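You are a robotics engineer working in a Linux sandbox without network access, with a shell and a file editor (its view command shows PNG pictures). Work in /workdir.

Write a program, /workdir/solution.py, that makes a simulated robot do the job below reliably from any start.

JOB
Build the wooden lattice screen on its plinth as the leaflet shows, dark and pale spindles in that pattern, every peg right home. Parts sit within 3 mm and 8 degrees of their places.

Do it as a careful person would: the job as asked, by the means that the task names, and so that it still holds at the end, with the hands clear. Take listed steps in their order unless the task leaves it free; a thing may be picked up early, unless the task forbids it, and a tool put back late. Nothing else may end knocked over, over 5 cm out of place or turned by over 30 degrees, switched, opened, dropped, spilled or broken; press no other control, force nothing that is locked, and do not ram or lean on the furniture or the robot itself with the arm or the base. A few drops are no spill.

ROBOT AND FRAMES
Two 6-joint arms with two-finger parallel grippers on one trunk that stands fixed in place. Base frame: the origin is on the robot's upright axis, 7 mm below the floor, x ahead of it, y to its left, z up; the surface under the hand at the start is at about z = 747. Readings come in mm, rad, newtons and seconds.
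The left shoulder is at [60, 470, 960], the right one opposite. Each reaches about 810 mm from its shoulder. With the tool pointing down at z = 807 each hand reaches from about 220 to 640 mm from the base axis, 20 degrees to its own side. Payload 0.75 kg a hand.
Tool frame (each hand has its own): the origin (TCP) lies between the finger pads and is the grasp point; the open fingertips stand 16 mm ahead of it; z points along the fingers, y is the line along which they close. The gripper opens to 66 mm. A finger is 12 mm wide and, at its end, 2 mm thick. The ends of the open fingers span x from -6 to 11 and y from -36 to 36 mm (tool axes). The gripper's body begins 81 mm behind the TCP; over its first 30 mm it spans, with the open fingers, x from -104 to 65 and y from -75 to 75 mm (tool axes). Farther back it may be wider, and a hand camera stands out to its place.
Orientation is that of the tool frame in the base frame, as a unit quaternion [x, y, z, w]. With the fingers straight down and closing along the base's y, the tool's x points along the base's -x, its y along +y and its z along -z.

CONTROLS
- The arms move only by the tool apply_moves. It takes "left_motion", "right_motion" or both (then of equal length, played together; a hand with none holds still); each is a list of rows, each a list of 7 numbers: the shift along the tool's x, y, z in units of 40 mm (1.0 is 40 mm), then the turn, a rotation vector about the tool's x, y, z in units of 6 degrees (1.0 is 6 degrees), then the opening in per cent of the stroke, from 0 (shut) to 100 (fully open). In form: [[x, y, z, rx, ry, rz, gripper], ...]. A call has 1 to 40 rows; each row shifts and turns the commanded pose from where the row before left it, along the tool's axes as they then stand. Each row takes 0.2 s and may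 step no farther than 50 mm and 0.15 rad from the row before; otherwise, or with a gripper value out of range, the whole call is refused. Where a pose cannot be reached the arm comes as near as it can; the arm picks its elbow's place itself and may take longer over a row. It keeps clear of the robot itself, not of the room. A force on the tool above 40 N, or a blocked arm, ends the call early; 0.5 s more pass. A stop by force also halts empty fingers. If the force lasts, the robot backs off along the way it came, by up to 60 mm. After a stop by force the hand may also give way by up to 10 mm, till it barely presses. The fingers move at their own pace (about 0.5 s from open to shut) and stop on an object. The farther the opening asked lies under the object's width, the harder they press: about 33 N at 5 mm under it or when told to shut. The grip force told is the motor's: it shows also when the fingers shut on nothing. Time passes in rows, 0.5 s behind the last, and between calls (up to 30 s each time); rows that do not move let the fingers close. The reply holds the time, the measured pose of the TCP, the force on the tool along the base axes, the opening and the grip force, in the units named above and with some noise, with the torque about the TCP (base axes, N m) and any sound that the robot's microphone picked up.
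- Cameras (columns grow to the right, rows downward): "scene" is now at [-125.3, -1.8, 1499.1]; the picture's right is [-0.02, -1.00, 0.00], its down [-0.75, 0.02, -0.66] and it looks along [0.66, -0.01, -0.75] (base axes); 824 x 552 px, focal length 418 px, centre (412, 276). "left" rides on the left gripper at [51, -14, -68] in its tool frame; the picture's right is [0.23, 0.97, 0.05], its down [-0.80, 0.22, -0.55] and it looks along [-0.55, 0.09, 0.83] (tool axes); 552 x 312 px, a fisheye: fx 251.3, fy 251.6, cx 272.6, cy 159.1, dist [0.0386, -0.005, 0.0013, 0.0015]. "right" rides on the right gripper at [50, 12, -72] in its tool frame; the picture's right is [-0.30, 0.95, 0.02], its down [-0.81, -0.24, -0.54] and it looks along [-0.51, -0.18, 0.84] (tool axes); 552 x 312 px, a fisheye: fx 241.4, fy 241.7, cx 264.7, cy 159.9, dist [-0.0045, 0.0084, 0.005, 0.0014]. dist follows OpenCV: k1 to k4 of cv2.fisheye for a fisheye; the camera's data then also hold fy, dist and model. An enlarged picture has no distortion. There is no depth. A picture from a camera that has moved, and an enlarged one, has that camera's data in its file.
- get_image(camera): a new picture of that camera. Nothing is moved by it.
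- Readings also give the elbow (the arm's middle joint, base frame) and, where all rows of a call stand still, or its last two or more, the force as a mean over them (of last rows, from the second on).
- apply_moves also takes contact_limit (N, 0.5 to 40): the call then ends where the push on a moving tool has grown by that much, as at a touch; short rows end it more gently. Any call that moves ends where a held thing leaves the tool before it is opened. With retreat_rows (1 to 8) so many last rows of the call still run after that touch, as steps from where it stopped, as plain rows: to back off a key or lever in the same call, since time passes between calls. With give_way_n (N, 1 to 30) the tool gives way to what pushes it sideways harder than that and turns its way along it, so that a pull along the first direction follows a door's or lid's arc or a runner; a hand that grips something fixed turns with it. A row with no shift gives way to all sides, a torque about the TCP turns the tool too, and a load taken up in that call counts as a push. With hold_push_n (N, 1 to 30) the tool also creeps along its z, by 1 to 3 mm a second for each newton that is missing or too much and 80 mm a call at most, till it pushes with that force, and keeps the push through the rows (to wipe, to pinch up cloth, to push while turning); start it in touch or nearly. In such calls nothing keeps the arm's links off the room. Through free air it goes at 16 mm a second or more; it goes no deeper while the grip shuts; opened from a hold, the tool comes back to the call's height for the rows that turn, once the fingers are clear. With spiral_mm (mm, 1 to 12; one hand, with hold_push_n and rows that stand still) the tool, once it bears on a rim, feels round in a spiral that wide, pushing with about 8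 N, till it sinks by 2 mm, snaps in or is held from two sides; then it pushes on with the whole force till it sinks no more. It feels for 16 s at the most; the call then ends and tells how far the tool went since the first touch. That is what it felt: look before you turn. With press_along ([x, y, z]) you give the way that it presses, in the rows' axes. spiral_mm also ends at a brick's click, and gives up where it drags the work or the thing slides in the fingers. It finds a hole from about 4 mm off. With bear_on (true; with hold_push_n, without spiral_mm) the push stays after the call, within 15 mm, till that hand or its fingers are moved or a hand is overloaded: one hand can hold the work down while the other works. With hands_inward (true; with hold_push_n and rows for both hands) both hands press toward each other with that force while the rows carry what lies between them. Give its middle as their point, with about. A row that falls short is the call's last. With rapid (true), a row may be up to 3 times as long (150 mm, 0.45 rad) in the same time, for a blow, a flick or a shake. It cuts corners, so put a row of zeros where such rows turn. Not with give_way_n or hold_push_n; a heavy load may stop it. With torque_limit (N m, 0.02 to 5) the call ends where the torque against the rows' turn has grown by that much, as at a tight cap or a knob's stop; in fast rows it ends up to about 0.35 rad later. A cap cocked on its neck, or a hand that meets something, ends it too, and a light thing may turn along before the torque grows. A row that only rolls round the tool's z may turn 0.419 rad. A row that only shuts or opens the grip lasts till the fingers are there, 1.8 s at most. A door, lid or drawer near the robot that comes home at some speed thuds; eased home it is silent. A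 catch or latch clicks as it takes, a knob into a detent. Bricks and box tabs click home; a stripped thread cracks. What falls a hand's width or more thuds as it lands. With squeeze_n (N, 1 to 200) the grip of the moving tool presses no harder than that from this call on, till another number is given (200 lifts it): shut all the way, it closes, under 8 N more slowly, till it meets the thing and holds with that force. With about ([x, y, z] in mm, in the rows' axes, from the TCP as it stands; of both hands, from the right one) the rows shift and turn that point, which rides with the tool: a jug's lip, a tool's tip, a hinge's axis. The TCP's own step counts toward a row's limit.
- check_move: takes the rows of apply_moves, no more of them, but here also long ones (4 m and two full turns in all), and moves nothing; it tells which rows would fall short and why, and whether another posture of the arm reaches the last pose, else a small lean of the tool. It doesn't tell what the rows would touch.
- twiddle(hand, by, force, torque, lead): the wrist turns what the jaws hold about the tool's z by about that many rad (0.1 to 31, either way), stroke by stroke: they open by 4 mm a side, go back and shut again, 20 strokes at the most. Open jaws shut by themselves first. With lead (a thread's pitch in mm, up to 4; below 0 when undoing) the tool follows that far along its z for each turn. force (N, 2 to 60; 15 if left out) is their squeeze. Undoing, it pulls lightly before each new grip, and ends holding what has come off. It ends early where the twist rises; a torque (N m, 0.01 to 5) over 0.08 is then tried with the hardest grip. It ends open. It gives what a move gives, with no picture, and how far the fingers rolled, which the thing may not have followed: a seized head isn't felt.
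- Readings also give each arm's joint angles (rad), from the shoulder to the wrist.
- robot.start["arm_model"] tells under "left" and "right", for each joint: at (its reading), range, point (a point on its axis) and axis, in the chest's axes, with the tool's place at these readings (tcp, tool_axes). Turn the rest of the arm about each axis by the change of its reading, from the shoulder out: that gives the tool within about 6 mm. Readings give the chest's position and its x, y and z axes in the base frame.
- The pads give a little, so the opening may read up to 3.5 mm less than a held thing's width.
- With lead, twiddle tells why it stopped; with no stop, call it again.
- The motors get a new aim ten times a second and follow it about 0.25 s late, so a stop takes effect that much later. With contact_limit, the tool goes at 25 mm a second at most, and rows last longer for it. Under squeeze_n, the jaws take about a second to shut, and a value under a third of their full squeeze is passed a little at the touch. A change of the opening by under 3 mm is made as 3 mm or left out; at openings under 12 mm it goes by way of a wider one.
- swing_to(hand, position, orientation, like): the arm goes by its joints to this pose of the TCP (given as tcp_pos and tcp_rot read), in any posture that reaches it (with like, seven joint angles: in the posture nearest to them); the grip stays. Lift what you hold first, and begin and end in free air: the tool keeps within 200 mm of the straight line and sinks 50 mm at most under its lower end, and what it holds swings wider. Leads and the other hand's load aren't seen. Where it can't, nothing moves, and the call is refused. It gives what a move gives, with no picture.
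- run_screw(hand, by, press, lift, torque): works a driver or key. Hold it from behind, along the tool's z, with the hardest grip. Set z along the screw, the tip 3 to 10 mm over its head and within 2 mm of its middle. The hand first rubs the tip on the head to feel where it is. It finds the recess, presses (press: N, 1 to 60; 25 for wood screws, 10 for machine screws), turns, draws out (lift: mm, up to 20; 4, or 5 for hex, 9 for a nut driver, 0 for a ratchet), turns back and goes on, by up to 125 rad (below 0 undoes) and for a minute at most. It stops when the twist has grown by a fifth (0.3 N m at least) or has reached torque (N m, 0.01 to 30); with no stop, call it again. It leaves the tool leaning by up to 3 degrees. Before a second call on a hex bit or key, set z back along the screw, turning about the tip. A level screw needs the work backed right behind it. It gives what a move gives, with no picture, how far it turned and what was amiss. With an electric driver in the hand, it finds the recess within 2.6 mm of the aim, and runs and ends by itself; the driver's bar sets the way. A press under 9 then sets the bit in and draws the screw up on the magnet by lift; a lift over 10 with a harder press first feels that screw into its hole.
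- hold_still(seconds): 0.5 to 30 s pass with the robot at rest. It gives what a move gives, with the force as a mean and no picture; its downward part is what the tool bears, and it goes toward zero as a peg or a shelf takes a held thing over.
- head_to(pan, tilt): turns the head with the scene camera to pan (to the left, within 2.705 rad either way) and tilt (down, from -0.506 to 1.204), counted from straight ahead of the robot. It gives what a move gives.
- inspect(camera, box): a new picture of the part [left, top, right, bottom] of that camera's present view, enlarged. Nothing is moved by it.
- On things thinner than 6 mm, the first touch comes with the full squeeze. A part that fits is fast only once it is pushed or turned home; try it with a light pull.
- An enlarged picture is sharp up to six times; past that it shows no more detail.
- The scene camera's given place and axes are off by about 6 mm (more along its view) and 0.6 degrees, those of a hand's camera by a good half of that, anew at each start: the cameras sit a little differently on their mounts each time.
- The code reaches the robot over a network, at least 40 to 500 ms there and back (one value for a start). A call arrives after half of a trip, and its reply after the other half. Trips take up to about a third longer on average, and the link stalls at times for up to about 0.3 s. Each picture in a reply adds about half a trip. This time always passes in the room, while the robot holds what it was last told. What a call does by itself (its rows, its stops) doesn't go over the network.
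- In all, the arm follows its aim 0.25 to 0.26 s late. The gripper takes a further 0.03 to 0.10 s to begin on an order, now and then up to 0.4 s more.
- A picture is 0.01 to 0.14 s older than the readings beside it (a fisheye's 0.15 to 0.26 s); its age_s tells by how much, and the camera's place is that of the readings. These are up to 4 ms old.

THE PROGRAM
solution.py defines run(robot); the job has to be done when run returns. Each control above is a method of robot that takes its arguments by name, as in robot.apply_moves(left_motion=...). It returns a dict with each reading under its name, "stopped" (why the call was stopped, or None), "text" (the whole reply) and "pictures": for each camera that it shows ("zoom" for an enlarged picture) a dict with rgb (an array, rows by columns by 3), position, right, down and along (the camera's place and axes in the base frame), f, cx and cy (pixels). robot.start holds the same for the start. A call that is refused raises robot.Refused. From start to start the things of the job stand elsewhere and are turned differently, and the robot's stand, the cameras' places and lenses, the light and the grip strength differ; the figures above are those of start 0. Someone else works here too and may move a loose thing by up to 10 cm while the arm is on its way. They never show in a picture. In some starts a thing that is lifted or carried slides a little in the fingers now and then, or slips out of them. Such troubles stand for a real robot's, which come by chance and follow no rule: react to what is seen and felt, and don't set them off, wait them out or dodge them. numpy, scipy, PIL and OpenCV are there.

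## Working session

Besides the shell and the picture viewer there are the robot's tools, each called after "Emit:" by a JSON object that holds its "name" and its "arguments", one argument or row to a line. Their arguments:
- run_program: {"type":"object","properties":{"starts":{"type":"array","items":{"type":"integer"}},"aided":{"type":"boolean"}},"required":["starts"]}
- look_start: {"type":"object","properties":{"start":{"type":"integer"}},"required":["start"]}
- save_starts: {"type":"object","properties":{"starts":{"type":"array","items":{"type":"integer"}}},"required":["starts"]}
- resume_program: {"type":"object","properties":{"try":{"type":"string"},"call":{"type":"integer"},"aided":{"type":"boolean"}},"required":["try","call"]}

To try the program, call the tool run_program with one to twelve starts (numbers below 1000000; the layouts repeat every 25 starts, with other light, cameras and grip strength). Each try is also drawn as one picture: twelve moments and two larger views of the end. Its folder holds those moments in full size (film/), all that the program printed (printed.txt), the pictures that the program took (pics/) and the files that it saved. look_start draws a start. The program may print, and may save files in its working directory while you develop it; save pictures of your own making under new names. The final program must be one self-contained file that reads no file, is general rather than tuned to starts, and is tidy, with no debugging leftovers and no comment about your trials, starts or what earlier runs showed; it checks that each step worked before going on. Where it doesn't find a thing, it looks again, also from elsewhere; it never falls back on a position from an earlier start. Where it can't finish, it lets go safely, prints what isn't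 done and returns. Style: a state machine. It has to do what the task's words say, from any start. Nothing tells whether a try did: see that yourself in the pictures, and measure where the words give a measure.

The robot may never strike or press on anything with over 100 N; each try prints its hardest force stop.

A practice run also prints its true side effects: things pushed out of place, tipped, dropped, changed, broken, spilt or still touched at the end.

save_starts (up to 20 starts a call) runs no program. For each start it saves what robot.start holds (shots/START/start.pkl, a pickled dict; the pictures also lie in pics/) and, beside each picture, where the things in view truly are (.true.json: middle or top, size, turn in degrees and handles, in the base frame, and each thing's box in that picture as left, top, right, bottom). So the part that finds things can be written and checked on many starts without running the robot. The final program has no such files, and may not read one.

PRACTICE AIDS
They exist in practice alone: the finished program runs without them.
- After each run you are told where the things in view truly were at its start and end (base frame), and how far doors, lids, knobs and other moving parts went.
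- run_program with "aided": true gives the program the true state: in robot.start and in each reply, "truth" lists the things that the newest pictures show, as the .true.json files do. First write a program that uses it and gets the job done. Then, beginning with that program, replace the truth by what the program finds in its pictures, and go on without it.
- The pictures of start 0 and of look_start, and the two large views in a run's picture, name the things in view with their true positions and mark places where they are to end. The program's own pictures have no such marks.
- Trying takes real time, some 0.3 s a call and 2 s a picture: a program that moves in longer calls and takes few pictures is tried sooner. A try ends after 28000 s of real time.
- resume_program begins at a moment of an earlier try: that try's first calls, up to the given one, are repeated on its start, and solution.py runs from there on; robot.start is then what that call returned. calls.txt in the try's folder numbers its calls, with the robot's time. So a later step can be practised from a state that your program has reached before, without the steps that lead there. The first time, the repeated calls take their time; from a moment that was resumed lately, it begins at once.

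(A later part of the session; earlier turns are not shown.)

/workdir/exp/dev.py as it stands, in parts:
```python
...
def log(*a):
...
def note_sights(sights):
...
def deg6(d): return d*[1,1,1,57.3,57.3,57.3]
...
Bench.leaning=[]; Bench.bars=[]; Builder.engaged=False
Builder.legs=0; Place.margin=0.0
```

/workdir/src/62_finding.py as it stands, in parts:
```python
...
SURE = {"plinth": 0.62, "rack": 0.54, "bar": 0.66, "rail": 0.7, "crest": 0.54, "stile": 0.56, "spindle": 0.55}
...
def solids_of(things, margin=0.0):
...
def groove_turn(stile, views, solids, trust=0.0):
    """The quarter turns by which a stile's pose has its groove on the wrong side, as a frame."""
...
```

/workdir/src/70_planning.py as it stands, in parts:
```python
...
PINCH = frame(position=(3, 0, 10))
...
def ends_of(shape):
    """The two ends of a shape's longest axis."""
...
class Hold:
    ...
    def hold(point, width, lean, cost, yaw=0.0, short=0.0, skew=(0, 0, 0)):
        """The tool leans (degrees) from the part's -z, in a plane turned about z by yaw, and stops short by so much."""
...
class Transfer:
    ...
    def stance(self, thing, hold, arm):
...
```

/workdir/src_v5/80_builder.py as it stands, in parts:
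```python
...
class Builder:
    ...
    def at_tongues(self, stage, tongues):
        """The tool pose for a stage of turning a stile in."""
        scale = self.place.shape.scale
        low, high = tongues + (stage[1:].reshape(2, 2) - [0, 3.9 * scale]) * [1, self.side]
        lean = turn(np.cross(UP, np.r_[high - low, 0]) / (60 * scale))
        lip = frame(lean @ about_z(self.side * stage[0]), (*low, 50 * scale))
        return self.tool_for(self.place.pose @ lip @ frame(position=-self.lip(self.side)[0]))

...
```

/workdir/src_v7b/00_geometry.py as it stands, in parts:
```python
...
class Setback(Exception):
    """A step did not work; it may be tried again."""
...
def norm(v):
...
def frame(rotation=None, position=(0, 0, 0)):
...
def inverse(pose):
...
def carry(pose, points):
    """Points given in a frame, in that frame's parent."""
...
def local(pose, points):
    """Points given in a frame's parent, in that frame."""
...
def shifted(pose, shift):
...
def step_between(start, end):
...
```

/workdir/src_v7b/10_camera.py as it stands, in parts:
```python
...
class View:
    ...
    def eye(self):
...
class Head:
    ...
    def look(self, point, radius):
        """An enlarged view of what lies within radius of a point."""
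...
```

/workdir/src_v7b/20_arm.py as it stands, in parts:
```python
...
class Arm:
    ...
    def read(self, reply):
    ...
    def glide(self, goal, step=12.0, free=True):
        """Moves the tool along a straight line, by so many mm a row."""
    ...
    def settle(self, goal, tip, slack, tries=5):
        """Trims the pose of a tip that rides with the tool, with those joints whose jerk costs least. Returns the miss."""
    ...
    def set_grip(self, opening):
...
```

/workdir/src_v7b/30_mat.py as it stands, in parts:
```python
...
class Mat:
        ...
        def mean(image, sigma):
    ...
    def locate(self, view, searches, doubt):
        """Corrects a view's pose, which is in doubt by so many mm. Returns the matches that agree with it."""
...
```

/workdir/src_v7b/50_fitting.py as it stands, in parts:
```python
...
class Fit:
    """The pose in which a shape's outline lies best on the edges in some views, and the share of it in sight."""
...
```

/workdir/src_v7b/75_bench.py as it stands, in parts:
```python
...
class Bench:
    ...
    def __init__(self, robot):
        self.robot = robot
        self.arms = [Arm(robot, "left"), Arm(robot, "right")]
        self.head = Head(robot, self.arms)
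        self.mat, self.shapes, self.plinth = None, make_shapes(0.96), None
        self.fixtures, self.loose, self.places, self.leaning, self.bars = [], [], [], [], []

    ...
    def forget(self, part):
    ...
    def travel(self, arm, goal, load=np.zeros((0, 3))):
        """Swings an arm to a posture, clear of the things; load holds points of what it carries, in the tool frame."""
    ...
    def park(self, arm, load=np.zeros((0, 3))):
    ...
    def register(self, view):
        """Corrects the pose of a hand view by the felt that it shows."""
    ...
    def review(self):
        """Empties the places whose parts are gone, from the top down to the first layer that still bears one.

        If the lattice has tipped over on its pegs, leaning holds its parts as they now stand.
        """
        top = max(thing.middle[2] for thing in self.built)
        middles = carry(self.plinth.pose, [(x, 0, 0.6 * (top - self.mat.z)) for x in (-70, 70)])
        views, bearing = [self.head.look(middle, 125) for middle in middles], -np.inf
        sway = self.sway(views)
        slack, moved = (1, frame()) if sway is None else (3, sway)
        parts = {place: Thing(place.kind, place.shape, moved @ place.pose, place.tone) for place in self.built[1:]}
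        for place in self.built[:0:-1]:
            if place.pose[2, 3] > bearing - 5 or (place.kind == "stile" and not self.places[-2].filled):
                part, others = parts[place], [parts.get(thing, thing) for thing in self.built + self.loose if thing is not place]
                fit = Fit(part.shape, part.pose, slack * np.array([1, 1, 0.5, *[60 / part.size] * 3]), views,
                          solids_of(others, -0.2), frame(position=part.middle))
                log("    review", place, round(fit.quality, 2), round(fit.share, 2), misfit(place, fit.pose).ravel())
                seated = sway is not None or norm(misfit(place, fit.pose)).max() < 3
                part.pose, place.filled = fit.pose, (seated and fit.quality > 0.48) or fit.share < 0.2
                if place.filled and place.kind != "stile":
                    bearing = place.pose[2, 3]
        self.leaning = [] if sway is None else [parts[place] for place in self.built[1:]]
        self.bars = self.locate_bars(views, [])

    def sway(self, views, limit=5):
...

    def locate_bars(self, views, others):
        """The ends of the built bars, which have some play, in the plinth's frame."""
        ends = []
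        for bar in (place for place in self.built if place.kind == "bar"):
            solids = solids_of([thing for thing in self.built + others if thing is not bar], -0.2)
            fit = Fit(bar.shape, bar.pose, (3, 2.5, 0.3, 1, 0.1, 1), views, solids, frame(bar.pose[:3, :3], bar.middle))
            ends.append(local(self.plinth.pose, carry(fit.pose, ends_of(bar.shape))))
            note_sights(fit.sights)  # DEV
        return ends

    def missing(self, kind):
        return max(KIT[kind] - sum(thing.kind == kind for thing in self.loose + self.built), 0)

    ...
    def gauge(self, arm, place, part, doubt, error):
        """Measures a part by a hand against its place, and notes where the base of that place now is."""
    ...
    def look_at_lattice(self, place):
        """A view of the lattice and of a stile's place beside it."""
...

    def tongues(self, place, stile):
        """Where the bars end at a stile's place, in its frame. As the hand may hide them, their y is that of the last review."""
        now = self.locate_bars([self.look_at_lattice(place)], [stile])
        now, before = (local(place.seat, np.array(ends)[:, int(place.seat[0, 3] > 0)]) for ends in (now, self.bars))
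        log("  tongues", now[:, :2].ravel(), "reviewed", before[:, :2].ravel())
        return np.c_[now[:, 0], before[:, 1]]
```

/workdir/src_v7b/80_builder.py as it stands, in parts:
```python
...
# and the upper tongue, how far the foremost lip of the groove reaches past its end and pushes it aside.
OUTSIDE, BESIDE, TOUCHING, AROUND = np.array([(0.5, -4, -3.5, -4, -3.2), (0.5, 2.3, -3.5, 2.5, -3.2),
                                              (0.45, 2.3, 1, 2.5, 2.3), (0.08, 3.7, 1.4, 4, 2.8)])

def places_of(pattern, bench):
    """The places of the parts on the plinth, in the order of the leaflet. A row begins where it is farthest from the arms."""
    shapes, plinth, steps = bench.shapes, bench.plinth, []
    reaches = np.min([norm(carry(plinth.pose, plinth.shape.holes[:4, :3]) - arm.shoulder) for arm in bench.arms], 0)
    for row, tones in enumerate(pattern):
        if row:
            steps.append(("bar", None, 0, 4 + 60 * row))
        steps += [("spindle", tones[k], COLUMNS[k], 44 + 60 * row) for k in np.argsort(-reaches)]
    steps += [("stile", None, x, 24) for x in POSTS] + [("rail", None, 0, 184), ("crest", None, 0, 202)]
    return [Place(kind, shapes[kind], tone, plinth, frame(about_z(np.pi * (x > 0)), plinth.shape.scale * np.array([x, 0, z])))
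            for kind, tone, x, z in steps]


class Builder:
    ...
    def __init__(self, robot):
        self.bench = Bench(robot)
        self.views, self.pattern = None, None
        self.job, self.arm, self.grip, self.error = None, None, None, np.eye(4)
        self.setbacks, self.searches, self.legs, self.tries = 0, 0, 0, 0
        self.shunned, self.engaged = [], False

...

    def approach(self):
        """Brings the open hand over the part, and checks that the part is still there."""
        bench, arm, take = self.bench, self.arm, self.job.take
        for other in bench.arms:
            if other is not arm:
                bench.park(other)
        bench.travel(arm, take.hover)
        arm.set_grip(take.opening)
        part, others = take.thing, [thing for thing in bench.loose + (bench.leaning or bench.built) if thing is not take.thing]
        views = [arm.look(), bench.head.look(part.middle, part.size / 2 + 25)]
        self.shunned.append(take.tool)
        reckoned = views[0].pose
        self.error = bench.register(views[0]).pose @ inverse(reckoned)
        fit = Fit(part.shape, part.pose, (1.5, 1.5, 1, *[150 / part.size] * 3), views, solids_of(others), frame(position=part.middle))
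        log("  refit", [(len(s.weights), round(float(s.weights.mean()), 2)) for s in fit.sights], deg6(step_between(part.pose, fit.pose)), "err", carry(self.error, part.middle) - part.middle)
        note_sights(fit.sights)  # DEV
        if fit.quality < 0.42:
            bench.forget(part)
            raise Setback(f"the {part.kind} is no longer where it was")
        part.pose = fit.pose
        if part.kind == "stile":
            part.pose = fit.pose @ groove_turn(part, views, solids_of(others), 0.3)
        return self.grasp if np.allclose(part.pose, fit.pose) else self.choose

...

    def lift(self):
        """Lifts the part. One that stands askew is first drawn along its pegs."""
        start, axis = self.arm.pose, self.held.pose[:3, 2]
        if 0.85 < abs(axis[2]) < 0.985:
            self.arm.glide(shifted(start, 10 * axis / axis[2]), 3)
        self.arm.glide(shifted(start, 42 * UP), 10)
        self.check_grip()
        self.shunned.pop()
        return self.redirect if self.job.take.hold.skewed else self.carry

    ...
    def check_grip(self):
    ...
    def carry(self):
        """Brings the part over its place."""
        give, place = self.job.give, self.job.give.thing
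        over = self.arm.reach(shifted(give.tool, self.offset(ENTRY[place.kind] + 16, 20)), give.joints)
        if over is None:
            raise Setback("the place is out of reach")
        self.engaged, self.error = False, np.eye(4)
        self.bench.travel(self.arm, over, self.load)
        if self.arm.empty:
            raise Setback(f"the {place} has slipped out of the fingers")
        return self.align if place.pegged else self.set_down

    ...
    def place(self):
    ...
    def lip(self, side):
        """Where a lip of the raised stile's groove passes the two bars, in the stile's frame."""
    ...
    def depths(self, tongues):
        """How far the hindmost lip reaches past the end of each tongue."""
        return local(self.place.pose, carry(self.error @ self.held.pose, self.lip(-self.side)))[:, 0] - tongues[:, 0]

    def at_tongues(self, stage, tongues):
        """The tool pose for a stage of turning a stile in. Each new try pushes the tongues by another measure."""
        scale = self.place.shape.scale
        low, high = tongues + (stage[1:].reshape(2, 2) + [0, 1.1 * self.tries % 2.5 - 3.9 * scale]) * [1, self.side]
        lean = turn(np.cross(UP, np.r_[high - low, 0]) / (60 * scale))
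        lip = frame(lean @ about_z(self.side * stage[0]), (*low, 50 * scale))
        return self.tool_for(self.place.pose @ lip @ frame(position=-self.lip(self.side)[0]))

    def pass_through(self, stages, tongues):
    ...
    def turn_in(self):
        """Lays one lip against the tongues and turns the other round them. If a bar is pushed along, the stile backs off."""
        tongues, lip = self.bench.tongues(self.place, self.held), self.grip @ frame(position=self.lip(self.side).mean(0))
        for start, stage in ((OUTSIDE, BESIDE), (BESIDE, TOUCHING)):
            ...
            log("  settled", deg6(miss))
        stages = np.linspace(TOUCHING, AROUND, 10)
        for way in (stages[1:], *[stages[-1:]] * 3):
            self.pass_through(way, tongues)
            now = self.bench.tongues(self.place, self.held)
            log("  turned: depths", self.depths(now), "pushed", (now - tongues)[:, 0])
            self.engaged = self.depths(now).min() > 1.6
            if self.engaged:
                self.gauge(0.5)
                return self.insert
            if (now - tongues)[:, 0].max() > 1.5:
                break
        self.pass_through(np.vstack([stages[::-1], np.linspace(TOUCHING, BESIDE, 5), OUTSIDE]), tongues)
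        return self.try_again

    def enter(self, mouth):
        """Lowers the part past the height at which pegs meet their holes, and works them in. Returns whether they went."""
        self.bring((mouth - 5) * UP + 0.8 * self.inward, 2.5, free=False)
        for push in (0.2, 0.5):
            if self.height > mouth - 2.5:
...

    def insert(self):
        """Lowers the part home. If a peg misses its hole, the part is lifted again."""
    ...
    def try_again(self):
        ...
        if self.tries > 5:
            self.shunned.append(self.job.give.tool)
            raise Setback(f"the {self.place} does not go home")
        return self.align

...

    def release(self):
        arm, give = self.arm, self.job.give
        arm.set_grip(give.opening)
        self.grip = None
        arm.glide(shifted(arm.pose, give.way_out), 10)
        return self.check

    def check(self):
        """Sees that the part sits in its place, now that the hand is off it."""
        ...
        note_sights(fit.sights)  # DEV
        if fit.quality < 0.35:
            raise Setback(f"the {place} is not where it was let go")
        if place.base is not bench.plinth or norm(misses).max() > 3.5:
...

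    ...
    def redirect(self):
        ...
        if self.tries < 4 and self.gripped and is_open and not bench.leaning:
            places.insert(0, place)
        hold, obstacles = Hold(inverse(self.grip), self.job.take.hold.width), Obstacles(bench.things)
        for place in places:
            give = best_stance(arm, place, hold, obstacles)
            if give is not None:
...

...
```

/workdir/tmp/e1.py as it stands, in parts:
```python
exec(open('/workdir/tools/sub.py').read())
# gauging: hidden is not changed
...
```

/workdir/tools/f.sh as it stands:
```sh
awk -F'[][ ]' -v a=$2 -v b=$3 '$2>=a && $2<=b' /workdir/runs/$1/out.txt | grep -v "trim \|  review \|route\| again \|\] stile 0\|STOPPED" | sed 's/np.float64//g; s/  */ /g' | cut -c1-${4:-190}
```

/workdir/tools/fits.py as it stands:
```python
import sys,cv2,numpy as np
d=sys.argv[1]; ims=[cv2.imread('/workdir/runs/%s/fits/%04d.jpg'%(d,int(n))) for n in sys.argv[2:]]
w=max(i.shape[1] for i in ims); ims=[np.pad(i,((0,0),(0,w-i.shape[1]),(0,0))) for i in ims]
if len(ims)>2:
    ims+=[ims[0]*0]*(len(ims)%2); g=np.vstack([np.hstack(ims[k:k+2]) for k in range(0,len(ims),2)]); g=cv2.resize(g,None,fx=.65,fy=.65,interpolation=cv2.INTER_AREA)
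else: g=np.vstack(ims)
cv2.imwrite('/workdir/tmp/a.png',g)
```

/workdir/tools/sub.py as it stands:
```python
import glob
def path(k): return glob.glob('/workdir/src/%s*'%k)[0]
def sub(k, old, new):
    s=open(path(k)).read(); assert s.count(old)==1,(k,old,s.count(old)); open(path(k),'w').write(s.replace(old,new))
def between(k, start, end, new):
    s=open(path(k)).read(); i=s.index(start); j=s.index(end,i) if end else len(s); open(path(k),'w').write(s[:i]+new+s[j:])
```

```bash
cd /workdir && cat > tmp/e.py <<'E'
exec(open('/workdir/tools/sub.py').read())
between('75','    def tongues(self',None,'''    def tongues(self, place, stile):
        """Where the two bars, which have some play, end along the x of a stile's place."""
        view, ends = self.look_at_lattice(place), []
        for bar in (thing for thing in self.built if thing.kind == "bar"):
            solids = solids_of([thing for thing in (*self.built, stile) if thing is not bar], -0.2)
            fit = Fit(bar.shape, bar.pose, (3, 2.5, 0.3, 1, 0.1, 1), [view], solids, frame(bar.pose[:3, :3], bar.middle))
            ends.append(local(place.pose, carry(fit.pose, ends_of(bar.shape)))[:, 0].min())
            log("  tongue", min(local(place.pose, carry(fit.pose, ends_of(bar.shape))), key=lambda e: e[0]))
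        return np.array(ends)
''')
between('75','    def locate_bars','    def missing','')
sub('75','        self.bars = self.locate_bars(views, [])\n','')
sub('75','self.fixtures, self.loose, self.places, self.leaning, self.bars = [], [], [], [], []','self.fixtures, self.loose, self.places, self.leaning = [], [], [], []')
between('80','OUTSIDE, BESIDE','\n\ndef places_of','''OUTSIDE, BESIDE, TOUCHING, AROUND = np.array([(0.5, -4, -4.3, -4, -4.3), (0.5, 2.3, -4.3, 2.5, -4.3),
                                              (0.45, 2.3, 0.8, 2.5, 2.6), (0.08, 3.7, 1.1, 4, 3.0)])
''')
sub('80','''self.lip(-self.side)))[:, 0] - tongues[:, 0]''','''self.lip(-self.side)))[:, 0] - tongues''')
sub('80','''"""The tool pose for a stage of turning a stile in. Each new try pushes the tongues by another measure."""''','''"""The tool pose for a stage of turning a stile in."""''')
sub('80','''low, high = tongues + (stage[1:].reshape(2, 2) + [0, 1.1 * self.tries % 2.5 - 3.9 * scale]) * [1, self.side]''',
'''low, high = np.c_[tongues + stage[1::2], (stage[2::2] + self.more_push - 3.9 * scale) * self.side]''')
between('80','        stages = np.linspace(TOUCHING, AROUND, 10)','    def enter','''        stages = np.linspace(TOUCHING, AROUND, 10)
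        for way in (stages[1:7], stages[7:], stages[-1:], stages[-1:]):
            self.pass_through(way, tongues)
            pushed = self.bench.tongues(self.place, self.held) - tongues
            log("  turned: depths", self.depths(tongues + pushed), "pushed", pushed)
            self.engaged = len(way) < 6 and self.depths(tongues + pushed).min() > 1.6
            if self.engaged:
                self.gauge(0.5)
                return self.insert
            if pushed.max() > 1.3:
                break
        self.pass_through(np.vstack([np.linspace(way[-1], TOUCHING, 10), np.linspace(TOUCHING, BESIDE, 8), OUTSIDE]), tongues)
        tipped = pushed[1] > pushed[0] + 0.7
        self.more_push += -1.5 if tipped else 1.1
        return self.try_again

''')
sub('80','''        self.engaged, self.error = False, np.eye(4)
''','''        self.engaged, self.error = False, np.eye(4)
        self.more_push = 0.8 * any(thing.kind == "stile" for thing in self.bench.built)
''')
sub('80','self.shunned, self.engaged = [], False','self.shunned, self.engaged, self.more_push = [], False, 0.0')

between('80','    def approach','    def lift(self)','''    def locate(self, part):
        """Looks whether a part by the hand is still there. Returns its pose."""
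        bench = self.bench
        views = [self.arm.look(), bench.head.look(part.middle, part.size / 2 + 25)]
        solids = solids_of([thing for thing in bench.loose + (bench.leaning or bench.built) if thing is not part])
        reckoned = views[0].pose
        self.error = bench.register(views[0]).pose @ inverse(reckoned)
        fit = Fit(part.shape, part.pose, (1.5, 1.5, 1, *[150 / part.size] * 3), views, solids, frame(position=part.middle))
        log("  refit", [(len(s.weights), round(float(s.weights.mean()), 2)) for s in fit.sights], deg6(step_between(part.pose, fit.pose)), "err", carry(self.error, part.middle) - part.middle)
        note_sights(fit.sights)  # DEV
        if fit.quality < SURE[part.kind] - 0.12:
            bench.forget(part)
            raise Setback(f"the {part} is no longer where it was")
        part.pose = fit.pose
        return fit.pose @ groove_turn(part, views, solids, 0.3) if part.kind == "stile" else fit.pose

    def approach(self):
        """Brings the open hand over the part."""
        bench, arm, take = self.bench, self.arm, self.job.take
        for other in bench.arms:
            if other is not arm:
                bench.park(other)
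        bench.travel(arm, take.hover)
        arm.set_grip(take.opening)
        self.shunned.append(take.tool)
        pose = self.locate(take.thing)
        as_planned, take.thing.pose = np.allclose(take.thing.pose, pose), pose
        return self.grasp if as_planned else self.choose

    def grasp(self):
        """Shuts the fingers on the part, and lets go again if it is not as expected between them."""
        arm, take, part = self.arm, self.job.take, self.job.take.thing
        tool = inverse(self.error) @ part.pose @ take.relative
        arm.glide(shifted(tool, 0.55 * take.way_out))
        arm.settle(shifted(tool, 0.5 * take.way_out), PINCH, (1.5, 1.5, 5, 0.03, 0.03, 0.03))
        arm.glide(tool, 8)
        try:
            miss = arm.settle(tool, PINCH, (1.2, 1.2, 1.2, 0.02, 0.02, 0.02), 3)
            log("  at part", deg6(miss))
            if norm(miss[:3]) > 5:
                raise Setback(f"the fingers do not get round the {part}")
            arm.set_grip(0)
            log("  shut", arm.opening, take.hold.width)
            self.check_grip()
            if part.kind != "spindle" and not take.hold.skewed:
                self.locate(part)
        except Setback:
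            self.let_go(take)
            raise
        self.grip = inverse(take.relative)
        self.bench.forget(part)
        return self.lift

    def let_go(self, stance):
        self.arm.set_grip(stance.opening)
        self.grip = None
        self.arm.glide(shifted(self.arm.pose, stance.way_out), 10)

''')
between('80','    def release','    def check(self)','''    def release(self):
        self.let_go(self.job.give)
        return self.check

''')
sub('80','''        arm.set_grip(take.opening)
        self.grip = None
        arm.glide(shifted(arm.pose, take.way_out), 10)
        return self.recover''','''        self.let_go(take)
        return self.recover''')
sub('80','''        if fit.quality < 0.35:
            raise Setback(f"the {place} is not where''','''        if fit.quality < SURE[place.kind] - 0.12:
            raise Setback(f"the {place} is not where''')
sub('80','''            self.shunned.append(self.job.give.tool)
            raise Setback(f"the {self.place} does not go home")''','''            raise Setback(f"the {self.place} does not go home")''')
sub('80','''            places.insert(0, place)
''','''            places.insert(0, place)
        elif self.tries > 3:
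            self.shunned.append(self.job.give.tool)
''')
E
python3 tmp/e.py; sed -i 's/^Builder.legs=0;/Builder.legs=0; Builder.more_push=0.0;/' exp/dev.py
sh tools/f.sh 034_start35 585 730 170 | grep -v "brought\|trimmed"; sh tools/f.sh 034_start36 590 860 170 | grep -v "brought\|trimmed\|gauge"
```

```text
[590 822s] refit [(171, 0.7), (127, 0.75)] [ 0.65 0.09 -0.92 0.26 0.4 -0. ] err [-0.03 0.18 0.11]
[594 827s] at part [-1.3 0.78 0.31 0.26 0.02 0.01]
[595 828s] shut 18.4 19.86595113072691
[602 837s] gauge [(1142, 0.69), (647, 0.67), (21, 0.78), (182, 0.75)] shift [-0.12 0.11 -0.03] err [0.13 0.26 0.51 0.19 0.08 0.05] part [ 1.14 0.16 -0.37 0.64 0.56 -0.42]
[606 840s] gauge [(1123, 0.69), (609, 0.68), (183, 0.75)] shift [ 0.03 0.03 -0.02] err [0.17 0.23 0.38 0.16 0.07 0.07] part [-0.03 0.14 -0.37 -0.03 -0.19 0.05]
[612 846s] gauge [(1071, 0.7), (538, 0.68), (164, 0.74)] shift [-0.02 -0.37 0.02] err [ 0.39 0.19 -0.1 -0.05 0.16 -0.02] part [ 0.32 0.08 0.25 -0.11 0.21 0.1 ]
[612 846s] inserted [-0.61 -0.27 0.37 -0.63 -0.02 0.37]
[617 851s] check [(160, 0.7), (140, 0.7)] [-0.61 -0.41 -0.02 -0.43 -0.26 -0.02]
[617 851s] SEARCH 0 dark spindle
[658 906s] askew dark spindle 0.39 0.92 [ -1.71 -1.88 3.82 27.2 -19.59 -7.76]
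[658 906s] missing {}
[658 906s] JOB 14 dark spindle right cost 9.7 ((0, 0, 0), 40, 0, 3, 25) from [ 559.89 -327.05 771.09] to [425.03 19.11 770.88] VIA [ 0.02 0.84 1.38 0.82 1.08 -1.58] [ 0.7
[664 938s] refit [(173, 0.8)] [-0.04 -0.42 -0.13 0.14 -0.17 -0. ] err [ 0.11 -0.06 0.55]
[666 941s] at part [-0.56 0.36 -0.04 -0.19 0.21 -0.2 ]
[667 942s] shut 19.2 19.86595113072691
[671 946s] held [(0.56), (0.43)] [ 0.01 -0.34 1.14 0.79 3.34 -0.04]
[671 946s] REDIRECT [425.03 19.11 770.88] 0.37857180588005
[678 955s] held [(0.75), (0.46)] [ 0.78 -0.28 -0.51 0.07 0.33 0.18]
[685 963s] check [(173, 0.28), (152, 0.24)] [ 0.91 -0.68 1.07 1.65 -1. 1.07]
[685 963s] SETBACK check the dark spindle is not where it was let go
[696 966s] sway 0.6 [ 1.32 0.1 -0.94 -0.55 -0.14 -0.88]
[717 1020s] askew dark spindle 0.37 0.92 [ -0.94 -1.27 5.35 23.89 -20.79 -4.54]
[717 1020s] missing {}
[717 1020s] JOB 14 dark spindle left cost 2.4 ((0, 0, 0), 52, 0, 0, 0) from [450.41 45.64 753.44] to [524.99 136.31 899.49] [ 1.05 0.97 1.17 -0.79 1. -1.34] [ 0.37 0.58 1
[723 1029s] refit [(188, 0.77)] [ 0.08 -0.28 -0.62 0.16 -0.51 -0.16] err [ 0.04 -0.74 -0.17]
[727 1035s] at part [-0.41 0.65 -0.24 0.12 -0.18 0.18]
[728 1036s] shut 18.1 19.86595113072691
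[590 987s] check [(162, 0.7), (47, 0.68)] [-0.13 0.64 -0.43 0.1 0.7 -0.43]
[590 987s] JOB 12 dark spindle right cost 8.4 ((0, 0, 0), -45, 0, 4, 0) from [ 596.86 -314.71 795.18] to [580.2 -53.84 902.11] [ 0.57 0.97 1.09 -0.85 1.29 -1.14] [ 0.76 0
[597 1001s] refit [(130, 0.41), (55, 0.67)] [ 1.48 -0.35 -0.02 1.5 6.71 -0.01] err [-0.43 0.05 -0.27]
[599 1006s] at part [-0.12 -1.36 0.12 -0. -0.07 -0.28]
[600 1007s] shut 0.0 19.708825791949675
[600 1007s] SETBACK grasp the dark spindle does not sit in the fingers
[613 1014s] sway 0.72 [ 0.06 0.47 0.27 -1.35 0.18 0.12]
[630 1053s] askew dark spindle 0.45 0.91 [-1.22 0.94 0.73 1.64 13.18 -0.72]
[631 1053s] askew pale spindle 0.44 0.92 [ 0.21 -0.56 2.09 -0.99 -1.81 2.07]
[632 1053s] askew dark spindle 0.38 0.88 [ -0.78 0.45 0.42 -0.2 -20.91 -3.9 ]
[632 1053s] missing {}
[632 1053s] JOB 12 dark spindle right cost 2.2 ((0, 0, 0), 52, 0, 0, 0) from [ 610.36 -320.68 781.64] to [580.56 -53.66 902.11] [-0.02 0.95 1.24 1.06 1.1 -2.01] [ 0.77 0.
[639 1079s] refit [(164, 0.68), (167, 0.78)] [-0.28 0.43 0.14 0. -0.22 -0. ] err [0. 0. 0.]
[641 1084s] at part [-0.78 0.47 1.27 -0.13 -0.05 0.03]
[642 1085s] shut 18.3 19.708825791949675
[661 1117s] inserted [-0.32 0.51 -0.28 -0.17 0.65 -0.28]
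[666 1123s] check [(165, 0.73), (29, 0.57)] [-0.12 0.47 -0.32 0.77 0.49 -0.33]
[666 1123s] JOB 13 pale spindle left cost 1.5 ((0, 0, 0), 46, 0, 0, 0) from [530.09 274.44 796.59] to [560.74 42.93 902.11] [ 0.65 0.61 1.85 -1.38 0.68 2.13] [ 0.66 0.66 
[673 1141s] refit [(192, 0.37)] [ 0.37 -1.3 0.5 -1.47 3.86 0. ] err [-0.89 1.61 -0.04]
[673 1141s] SETBACK approach the spindle is no longer where it was
[685 1152s] sway 0.66 [ 0.24 0.53 0.05 -1.1 0.26 -0.12]
[701 1186s] askew pale spindle 0.45 0.92 [-0.48 -0.18 2.38 1.02 -0.92 2.35]
[702 1186s] askew dark spindle 0.38 0.87 [ -0.79 0.09 0.25 -0.28 -20.23 -3.65]
[702 1186s] missing {}
[702 1186s] JOB 13 pale spindle left cost 2.7 ((0, 0, 0), 46, 0, 0, 0) from [546.36 281.09 779.02] to [561.03 42.93 902.11] [ 0.66 0.91 1.26 -0.85 1.25 2.11] [ 0.66 0.66 
[709 1208s] refit [(185, 0.72), (35, 0.82)] [-0.07 -0.22 0.32 0.27 0.21 -0. ] err [0.15 0.7 0.08]
[711 1213s] at part [-0.06 0.4 0.32 -0.23 0.02 0.28]
[712 1214s] shut 18.6 19.708825791949675
[736 1250s] inserted [-0.3 -0.28 0.2 0.06 -0.22 0.2 ]
[741 1256s] check [(161, 0.68), (125, 0.66)] [ 0.12 0.28 -0.24 0.42 0.4 -0.25]
[741 1256s] SEARCH 0 dark spindle
[781 1332s] missing {}
[781 1332s] JOB 14 crest right cost 0.8 ((0, 0, 35), 12, 0, 0.0, 0) from [ 581.1 -218.51 771.32] to [ 458.44 -149.72 771.35] VIA [ 0.47 0.86 1.14 -0.07 0.94 0.35] [ 0.62 
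[787 1356s] refit [(257, 0.61), (349, 0.74)] [-0.53 0.19 0.62 0.03 -0.01 -0.01] err [-0.4 -0.25 0.9 ]
[792 1364s] at part [-0.78 -0.98 0.06 -0.12 -0.01 -0.26]
[793 1366s] shut 12.4 13.265555821504588
[800 1377s] held [(0.77)] [-0.8 -1.72 -0.66 0.15 0.24 -0.23]
[807 1387s] check [(254, 0.64), (399, 0.81)] [ 1.1 -0.35 -0.37 1.96 -0.5 -0. ]
[807 1387s] SEARCH 1 dark spindle
[853 1495s] askew dark spindle 0.39 0.88 [ 0.38 1.48 1.36 -7.24 -23.27 -5.12]
[853 1495s] missing {}
[853 1495s] JOB 14 dark spindle right cost 9.3 ((0, 0, 0), 85, 0, 4, 0) from [ 537.14 -132.91 756.76] to [550.97 91.16 902.11] [0.6 0.81 1.34 0.07 0.63 1.65] [ 0.97 1. 1.
[860 1532s] refit [(199, 0.73), (186, 0.72)] [-0.13 -0.08 0.14 -0.6 -0.29 -0.19] err [-0.92 -1.04 0.12]
```

```bash
cd /workdir && for x in "034_start39 605 660" "034_start41 600 650" "033_start50 365 410" "030_start53 655 700" "030_start30 455 510"; do sh tools/f.sh $x 230 | grep "JOB\|refit\|SETB"; echo; done; python3 tools/fits.py 034_start36 597 673 639 709
```

```text
[615 808s] JOB 13 pale spindle right cost 3.8 ((0, 0, 0), 85, 0, 0, 0) from [ 398.88 -279.5 766.14] to [500.37 -50. 907.95] [0.49 0.46 1.96 0.04 0.71 2.11] [ 1.04 0.74 1.62 1.13 -1.06 -0.7 ]
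[621 814s] refit [(186, 0.33), (182, 0.29)] [ 1.2 -3.69 -0.13 -0.49 -0.04 -1.1 ] err [ 0.47 0.54 -0.25]
[621 814s] SETBACK approach the spindle is no longer where it was
[652 846s] JOB 13 pale spindle right cost 8.3 ((0, 0, 0), 85, 0, 4, 0) from [ 415.2 -281.19 766.05] to [500.8 -50.17 907.95] [ 0.59 0.46 1.96 -0.29 0.66 -0.67] [ 1.04 0.73 1.63 1.13 -1.06 -0.69]
[658 857s] refit [(195, 0.8), (105, 0.72)] [ 0.12 0.06 -0.16 -0.09 0.01 0.07] err [-0.5 0.32 0.08]

[608 906s] JOB 11 pale spindle left cost 2.4 ((0, 0, 0), 70, 0, 0, 0) from [453.11 388.29 805.41] to [540.21 -4.15 917.3 ] [ 0.37 0.4 1.93 -0.44 0.81 -0.82] [ 1. 0.81 1.21 -1.52 0.78 1.87]
[613 913s] refit [(188, 0.2), (128, 0.66)] [ 0.31 0.54 -0.03 1.49 0.09 0.41] err [ 1.22 -0.51 -0.76]
[613 913s] SETBACK approach the spindle is no longer where it was
[645 947s] JOB 11 pale spindle left cost 1.4 ((0, 0, 0), 52, 0, 0, 0) from [437.14 347.54 793.01] to [540.26 -4.12 917.3 ] [ 0.07 0.4 2.48 -0.78 -0.72 0.22] [ 0.7 0.69 1.24 0.66 0.41 -0.82]

[370 636s] JOB 9 dark spindle right cost 1.4 ((0, 0, 0), 33, 0, 0, 0) from [ 466.91 -252.43 802.56] to [492.37 -26. 855.3 ] [ 0.71 0.48 1.92 -0.95 0.66 1.81] [ 0.86 0.7 1.28 -0.31 0.64 0.54]
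[378 654s] refit [(169, 0.35), (24, 0.39)] [ 1.36 0.99 0.19 -0.7 -1.16 0. ] err [-1.12 -0.39 0.23]
[378 654s] SETBACK approach the spindle is no longer where it was
[407 703s] JOB 9 dark spindle right cost 1.7 ((0, 0, 0), 33, 0, 0, 0) from [ 482.04 -258.83 784.51] to [492.61 -25.76 855.3 ] [ 0.67 0.82 1.3 -0.51 1.35 2.27] [ 0.86 0.7 1.28 -0.31 0.64 0.54]

[660 838s] JOB 14 pale spindle right cost 2.5 ((0, 0, 0), 60, 0, 0, 0) from [364.16 -84.34 753.56] to [ 540.12 -136.01 903.79] [0.7 0.7 1.69 0.78 0.73 1.33] [ 0.87 0.59 1.57 -1.36 0.84 1.91]
[665 846s] refit [(188, 0.24), (181, 0.31)] [ 2.6 -0.85 -0.1 0.65 0.23 -0.95] err [ 0.07 -1.03 -0.57]
[665 846s] SETBACK approach the spindle is no longer where it was
[690 873s] JOB 14 pale spindle right cost 2.5 ((0, 0, 0), 52, 0, 0, 0) from [404.4 -41.61 753.56] to [ 540.12 -135.99 903.79] [0.73 0.74 1.68 1.15 0.46 1.42] [ 0.36 0.62 1.41 1.06 0.93 -1.69]
[695 881s] refit [(186, 0.71), (180, 0.5)] [-0.29 0.99 0.68 1.29 -0.14 0.22] err [-0. 0. -0.]

[463 580s] JOB 11 dark spindle left cost 2.2 ((0, 0, 0), 70, 0, 0, 0) from [287.45 277.12 765.57] to [472.72 98.35 916.81] [0.53 0.42 2.11 0.3 0.89 0.52] [ 0.61 0.39 2.03 -0.67 -0.58 0.46]
[468 586s] refit [(182, 0.71), (200, 0.76)] [ 0.13 0.26 -0.37 0.03 -0.15 0.12] err [ 1. 0.15 -0.29]
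[471 590s] SETBACK grasp the dark spindle does not sit in the fingers
[497 615s] JOB 11 dark spindle right cost 5.7 ((0, 0, 0), 85, 0, 4, 0) from [ 605.32 -186.27 766.31] to [472.82 98.47 916.81] [0.43 0.92 1.1 0.17 0.8 1.36] [ 1.09 0.85 1.35 0.81 -0.7 -0.63]
[502 626s] refit [(203, 0.73), (194, 0.78)] [ 0.74 -0.18 -0.73 -0.43 -0.25 -0.33] err [0.91 0.45 0.41]
```

View /workdir/tmp/a.png

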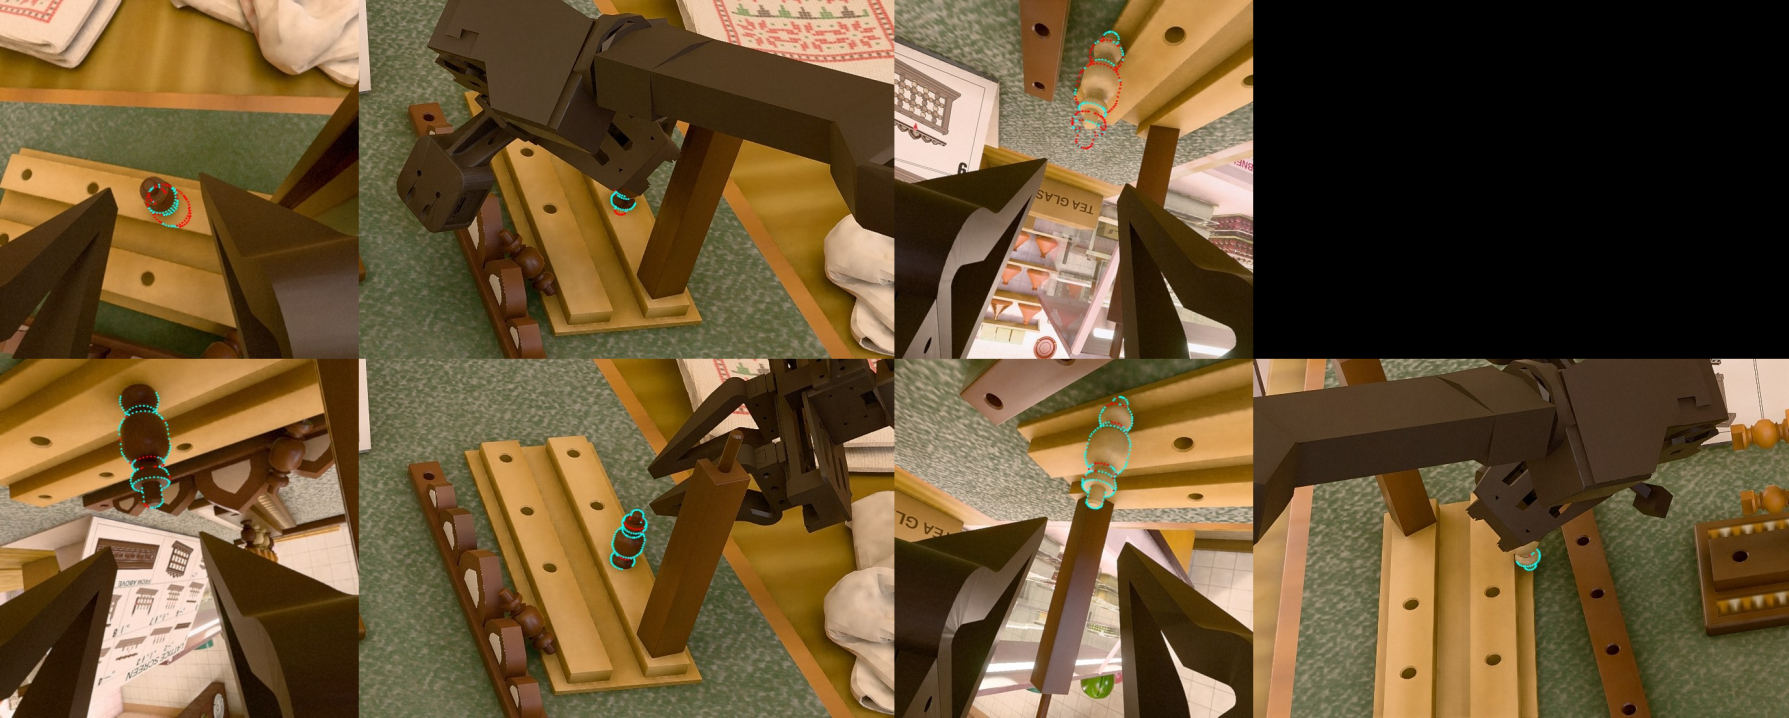

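```bash
cd /workdir && sed -n '/^def roundness/,$p' src/62_finding.py; cat tools/d1.py; grep -n "spindle" runs/034_start36/out.txt | head -30 | cut -c1-170
```

```text
def roundness(view, radius, z):
    """For every other pixel, how well the edges round it outline a ball at about a height."""
    pixels = np.stack(np.meshgrid(*(np.arange(0, n, 2) for n in view.size)), -1)
    rays = view.rays(pixels)
    middles = view.eye + rays * (z - view.eye[2]) / np.minimum(rays[..., 2:], -0.2)
    right = unit(np.cross(view.pose[:3, 1], rays))
    spans = [np.float32(view.project(middles + radius * way) - pixels) for way in (right, np.cross(rays, right))]
    total = np.zeros(pixels.shape[:2], np.float32)
    for angle in np.arange(16, dtype=np.float32) * np.pi / 8:
        c, s = np.cos(angle), np.sin(angle)
        rim = np.float32(pixels) + c * spans[0] + s * spans[1]
        total += view.edges.near(rim[..., 0], rim[..., 1], np.array([c, s]), 6)
    return cv2.resize(total / (16 * 255), tuple(map(int, view.size)))


def belly_guesses(shape, mat, views, known, count):
    """The points over the mat at which most views show a ball the size of a spindle's belly."""
    heights = np.arange(10, 52, 4.0)
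    votes, chart = poll(mat, views, [roundness(view, 10.8 * shape.scale, mat.z + 27) for view in views], heights)
    points = np.array([chart.points(cell * 1.0, heights[votes[:, cell[0], cell[1]].argmax()])
                       for cell in peaks(votes.max(0), 8 * count, 2)])
    return points[gaps(points, solids_of(known)).min(0) > 6][:count]


def spindles_near(shape, point, views, axes, shifts):
    """Of some directions and some shifts from a point, the poses of a spindle that best suit the views."""
    score = np.zeros((len(axes), len(shifts)))
    for view in views:
        if view.inside(view.project(point), 10) and not hidden(point[None], view.eye, view.solids)[0]:
            sight = unit(view.eye - point)
            z = axes * np.where(axes @ sight < 0, -1, 1)[:, None]
            y = unit(np.cross(z, sight))
            outlines = shape.aspects[np.round(np.degrees(np.arccos(z @ sight)) / 10).astype(int)]
            points, tangents = (outlines[..., k:k + 3] @ np.stack([np.cross(y, z), y, z], 1) for k in (0, 3))
            pixels = view.project(point + points)
            normals = (view.project(point + points + 0.1 * tangents) - pixels)[..., ::-1] * [1, -1]
            moves = np.float32(view.project(point + shifts) - view.project(point))
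            u, v = (np.float32(pixels[..., k, None]) + moves[:, k] for k in (0, 1))
            score += view.edges.near(u, v, normals, 4).mean(1) / 255
            core = point + axes[:, None] * shape.scale * np.array([0, -24, -17, 17, 24])[:, None]
            tones = cv2.remap(view.edges.tones, np.float32(view.project(core)), None, cv2.INTER_LINEAR)
            score -= 0.25 * np.minimum(norm(tones[:, 1:] - tones[:, :1]), 0.8).mean(1, keepdims=True)
    for _ in range(min(len(axes), 3)):
        axis, shift = np.unravel_index(score.argmax(), score.shape)
        yield frame(about_z(heading(axes[axis])) @ about_y(np.arccos(axes[axis, 2])), point + shifts[shift])
        score[np.abs(axes @ axes[axis]) > 0.85] = -np.inf


def tone_of(pose, views):
    """Whether the spindle at a pose is dark or pale, as against the felt in the same views."""
    shades = []
    for view in views:
        pixel, felt = view.project(pose[:3, 3]), felt_colour(log_colour(view.rgb[::6, ::6]).reshape(-1, 3))
        if felt is not None and view.inside(pixel, 6) and not hidden(pose[None, :3, 3], view.eye, view.solids)[0]:
            shades.append(np.median(log_colour(cv2.getRectSubPix(view.rgb, (11, 11), tuple(pixel)))[..., 1]) - felt[1])
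    TS.append(np.median(shades))  # DEV
    return "pale" if shades and np.median(shades) > 0.04 else "dark"
TS = []  # DEV


def find_spindles(shape, mat, views, known):
    """Yields the spindles that stand, lean or lie about, the doubtful ones last."""
    known, doubtful = list(known), []
    dice = np.random.default_rng(0)
    rises, turns = 1 - np.arange(300) / 300, 2.4 * np.arange(300)
    axes = np.c_[np.sqrt(1 - rises[:, None] ** 2) * np.c_[np.cos(turns), np.sin(turns)], rises]
    searches = [(UP[None], np.c_[1.3 * dice.normal(size=(600, 2)), np.linspace(-19, 5, 600)]),
                (axes, dice.normal(size=(30, 3)) * [1.1, 1.1, 1.8])]
    for point in belly_guesses(shape, mat, views, known, 100):
        if gaps(point[None], solids_of(known)).min() > 4:
            fit = best_fit(Fit(shape, pose, (1.5, 1.5, 1.5, 6, 6, 0), views, solids_of(known))
                           for search in searches for pose in spindles_near(shape, point, views, *search))
            found = Thing("spindle", shape, fit.pose, tone_of(fit.pose, views))
            found.quality = fit.quality; QS.append(("spindle", fit.quality, fit.share, fit.pose[:3, 3]))  # DEV
            if fit.quality > SURE["spindle"] and not overlaps(found, known):
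                known.append(found)
                yield found
            elif fit.quality > SURE["spindle"] - 0.04:
                doubtful.append((fit.quality, found))
    yield from best_first(doubtful, known)
QS = []  # DEV
# unified dataset: ds/V{n}.pkl = (builder before survey, mosaic); ds/L{n}.pkl = builder after survey
exec(open('/workdir/tools/lib.py').read())
def log(*a): pass
for st in sys.argv[1:]:
    d=[os.path.basename(x) for x in glob.glob('runs/016_start'+st)+glob.glob('runs/024_start'+st)][0]
    if d.startswith('016'):
        head,arms,mat,mosaic,V,leaf=load_state('runs/%s/survey2.pkl'%d)
        for v in mosaic+V:
            if 'blinds' not in v.__dict__: v.blinds=carry_planes(inverse(v.pose),v.__dict__.get('solids',np.zeros((0,6,4))))
        B=Bench.__new__(Bench); B.mat=mat; B.arms=arms; B.head=head; B.plinth=None; B.shapes=make_shapes(.96); B.loose=[]; B.places=[]; pose=mat.pose
        B.fixtures=[slab(pose, (0, 0, -55), (900, 1200, 50)), slab(frame(), (-20, 0, 740), (200, 600, 95)),slab(pose, (0, -700, 0), (400, 200, 60)), slab(pose, (0, 700, 0), (400, 200, 60))]
        b=Builder.__new__(Builder); b.bench=B; b.setbacks=0; b.shunned=[]; b.views=V[:4]+V[9:13]
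        for v in leaf:
            c=card_corners(v)
            if c is not None and read_pattern(v,c): b.pattern=read_pattern(v,c); B.fixtures.append(card_in_room(v,c,mat.z)); break
    else: b,mosaic=load_state('runs/%s/survey.pkl'%d); B=b.bench
    save_state((b,mosaic),'ds/V%s.pkl'%st)
    t0=time.time(); QS.clear(); B.mosaic=lambda p:mosaic; b.survey(); del B.mosaic; save_state(b,'ds/L%s.pkl'%st)
    F=B.built+B.loose; T=truth_of(d)
    A=np.array([t.middle for t in F if t.kind in('plinth','stile')]); C=np.array([min((t['centre'] for t in T),key=lambda c:norm(a-c)) for a in A])
    M=cv2.estimateAffinePartial2D(np.float32(C[:,:2]),np.float32(A[:,:2]),method=cv2.LMEDS)[0]
    for t in T: t['p']=np.r_[M@np.r_[t['centre'][:2],1],t['centre'][2]+(A-C)[:,2].mean()]
    bad=[(t['name'],t['centre']) for t in T for f in [min(F,key=lambda f:norm(f.middle-t['p']))] if norm(f.middle-t['p'])>4 or (f.tone and f.tone[0]!=t['name'][0])]
    false={kind:round(max([q for k,q,s,p in QS if k==kind and s>.45 and all(norm(p-f.pose[:3,3])>30 for f in F if f.kind==kind)],default=0),2) for kind in SURE}
    true={kind:round(min([getattr(f,'quality',1) for f in F if f.kind==kind],default=0),2) for kind in SURE}; true['plinth']=max(q for k,q,s,p in QS if k=='plinth')
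    print(st,len(F),{k:B.missing(k) for k in KIT if B.missing(k)},bad,' '.join('%s %d/%d'%(k[:3],100*true[k],100*false[k]) for k in SURE if k!='stile'),'%.0fs'%(time.time()-t0),flush=True)
42:[96 161s] JOB 1 pale spindle right cost 1.5 ((0, 0, 0), 52, 0, 0, 0) from [ 497.65 -374.47  774.37] to [570.85  -5.16 788.4 ]  [ 0.24  0.51  2.34  0.08 -0.61 -0.03] [ 
59:[130 262s] JOB 2 dark spindle right cost 1.5 ((0, 0, 0), 40, 0, 0, 0) from [ 594.19 -360.5   775.22] to [581.12 -53.28 788.4 ]  [-0.03  0.84  1.36  0.83  0.99 -1.89] [
105:[202 369s] JOB 3 pale spindle left cost 1.2 ((0, 0, 0), 46, 0, 0, 0) from [396.28 366.6  774.35] to [560.79  43.05 788.4 ]  [ 0.14  0.36  2.62 -0.47 -0.65  0.11] [ 0.
130:[244 440s] JOB 4 dark spindle left cost 1.4 ((0, 0, 0), 24, 0, 0, 0) from [535.12 441.   774.33] to [551.99  91.21 788.4 ]  [ 0.    0.51  1.91  0.41  0.35 -0.71] [ 0.
151:[283 504s]     review dark spindle 0.71 0.94 [-0.22  0.03 -0.05  0.01 -0.12 -0.05]
152:[283 504s]     review pale spindle 0.77 0.94 [-0.22 -0.23  0.05 -0.   -0.12  0.05]
153:[283 504s]     review dark spindle 0.7 0.94 [ 0.11 -0.12  0.02  0.02 -0.28  0.02]
154:[283 504s]     review pale spindle 0.76 0.94 [-0.06  0.3   0.11  0.23  0.39  0.11]
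161:[299 517s]     review dark spindle 0.71 0.94 [ 0.05 -0.17  0.01  0.27 -0.34  0.01]
162:[299 517s]     review pale spindle 0.77 0.94 [-0.05 -0.46  0.09  0.16 -0.36  0.09]
163:[299 517s]     review dark spindle 0.7 0.94 [ 0.07 -0.41  0.01 -0.   -0.55  0.01]
164:[299 517s]     review pale spindle 0.76 0.94 [0.01 0.05 0.13 0.31 0.14 0.13]
177:[317 566s]   again spindle pale 0.66 1.0
178:[317 566s]   again spindle dark 0.74 0.86
179:[317 566s]   again spindle pale 0.67 1.0
180:[317 566s]   again spindle pale 0.67 1.0
181:[317 566s]   again spindle pale 0.69 1.0
182:[317 566s]   again spindle dark 0.67 0.85
183:[317 566s]   again spindle dark 0.67 1.0
184:[317 566s]   again spindle dark 0.45 1.0
206:[350 615s] JOB 6 dark spindle left cost 3.1 ((0, 0, 0), 52, 0, 0, 0) from [412.65 240.53 761.6 ] to [570.82  -5.37 845.25]  [0.49 0.5  1.93 0.3  0.6  2.06] [ 0.67  0.
223:[382 672s] JOB 7 pale spindle right cost 1.0 ((0, 0, 0), 40, 0, 0, 0) from [ 713.72 -368.2   774.54] to [580.73 -53.73 845.25]  [ 0.11  0.93  1.18  0.42  0.4  -0.58] 
242:[415 718s] JOB 8 dark spindle right cost 7.0 ((0, 0, 0), 12, 0, 0, 0) from [ 581.2  -244.21  774.26] to [392.   -56.79 774.43] VIA [ 0.34  0.95  0.98  0.22  1.18 -1.4
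254:[441 763s] JOB 8 dark spindle left cost 1.3 ((0, 0, 0), 40, 0, 0, 0) from [390.15 -57.79 774.26] to [560.9   42.56 845.25]  [ 1.18  0.91  1.22 -0.86  0.71  1.45] [ 0.
274:[475 814s] JOB 9 pale spindle left cost 0.9 ((0, 0, 0), 40, 0, 0, 0) from [425.37 421.27 774.45] to [551.05  91.01 845.25]  [ 0.37  0.36  2.45  1.11 -0.49 -0.47] [ 0.
292:[509 868s]     review pale spindle 0.76 0.94 [-0.19  0.07  0.03 -0.19  0.17  0.03]
293:[509 868s]     review dark spindle 0.76 0.92 [-0.26  0.44 -0.1  -0.21  0.42 -0.1 ]
294:[509 868s]     review pale spindle 0.73 0.92 [-0.28 -0.32  0.07 -0.04 -0.26  0.07]
295:[509 868s]     review dark spindle 0.75 0.92 [ 0.25 -0.15  0.02  0.23 -0.07  0.02]
327:[558 933s] JOB 11 pale spindle left cost 2.1 ((0, 0, 0), 52, 0, 0, 0) from [449.32 307.39 779.16] to [570.67  -5.44 902.11]  [ 0.43  0.46  2.44  0.1  -0.67 -0.03] [ 0
```

```bash
cd /workdir; python3 tools/names.py | tail -5; grep -n "missing" runs/034_start36/out.txt | head -4; awk -F'[][ ]' '$2>=316 && $2<=318' runs/034_start36/out.txt | cut -c1-100; for d in runs/03[034]_* runs/025_*; do echo -n "$(basename $d): "; grep -m1 "missing" $d/out.txt; done
```

```text
undefined set()
attrs ['__dict__', '__module__', 'apply_moves', 'basename', 'default_rng', 'flush', 'format_exc', 'get_image', 'head_to', 'hold_still', 'inspect', 'solve', 'stdout', 'svd', 'swing_to']
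unused ['resume', '__call__', 'persistent_id', '__str__', 'persistent_load', 'greenness', '__getattr__']
41:[96 161s] missing {}
186:[318 566s] missing {}
370:[632 1053s] missing {}
411:[702 1186s] missing {}
[317 566s]   again rack None 0.84 0.7
[317 566s]   again rack None 0.8 0.6
[317 566s]   again stile None 0.75 0.78
[317 566s]   again stile None 0.89 0.67
[317 566s]   again rail None 0.88 0.82
[317 566s]   again crest None 0.72 0.88
[317 566s]   again bar None 0.72 1.0
[317 566s]   again spindle pale 0.66 1.0
[317 566s]   again spindle dark 0.74 0.86
[317 566s]   again spindle pale 0.67 1.0
[317 566s]   again spindle pale 0.67 1.0
[317 566s]   again spindle pale 0.69 1.0
[317 566s]   again spindle dark 0.67 0.85
[317 566s]   again spindle dark 0.67 1.0
[317 566s]   again spindle dark 0.45 1.0
[318 566s]   askew bar 0.4 0.96 [-2.93  0.2  -5.38  0.92  1.04 -8.75]
[318 566s] missing {}
[318 566s] JOB 5 bar left cost 6.2 ((np.float64(-78.0), 0, 11), 36, 0, 0.0, 0) from [426.52  -7.64 7
[318 566s] route 1 0.0
030_start25: [85 108s] missing {}
030_start30: [85 96s] missing {}
030_start32: [88 108s] missing {}
030_start37: [86 97s] missing {}
030_start53: [90 105s] missing {}
030_start58: [87 108s] missing {}
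033_start26: [93 134s] missing {}
033_start27: [91 142s] missing {}
033_start29: [95 136s] missing {}
033_start50: [93 148s] missing {}
033_start57: [95 124s] missing {}
034_start34: [91 153s] missing {}
034_start35: [96 133s] missing {'spindle': 1}
034_start36: [96 161s] missing {}
034_start39: [91 113s] missing {}
034_start40: [92 133s] missing {}
034_start41: [94 134s] missing {}
034_start42: [95 121s] missing {}
034_start44: [91 112s] missing {}
025_start28: [90 99s] missing {}
025_start33: [87 126s] missing {}
025_start38: [85 110s] missing {}
025_start43: [86 86s] missing {}
025_start45: [86 103s] missing {}
025_start47: [84 89s] missing {}
```

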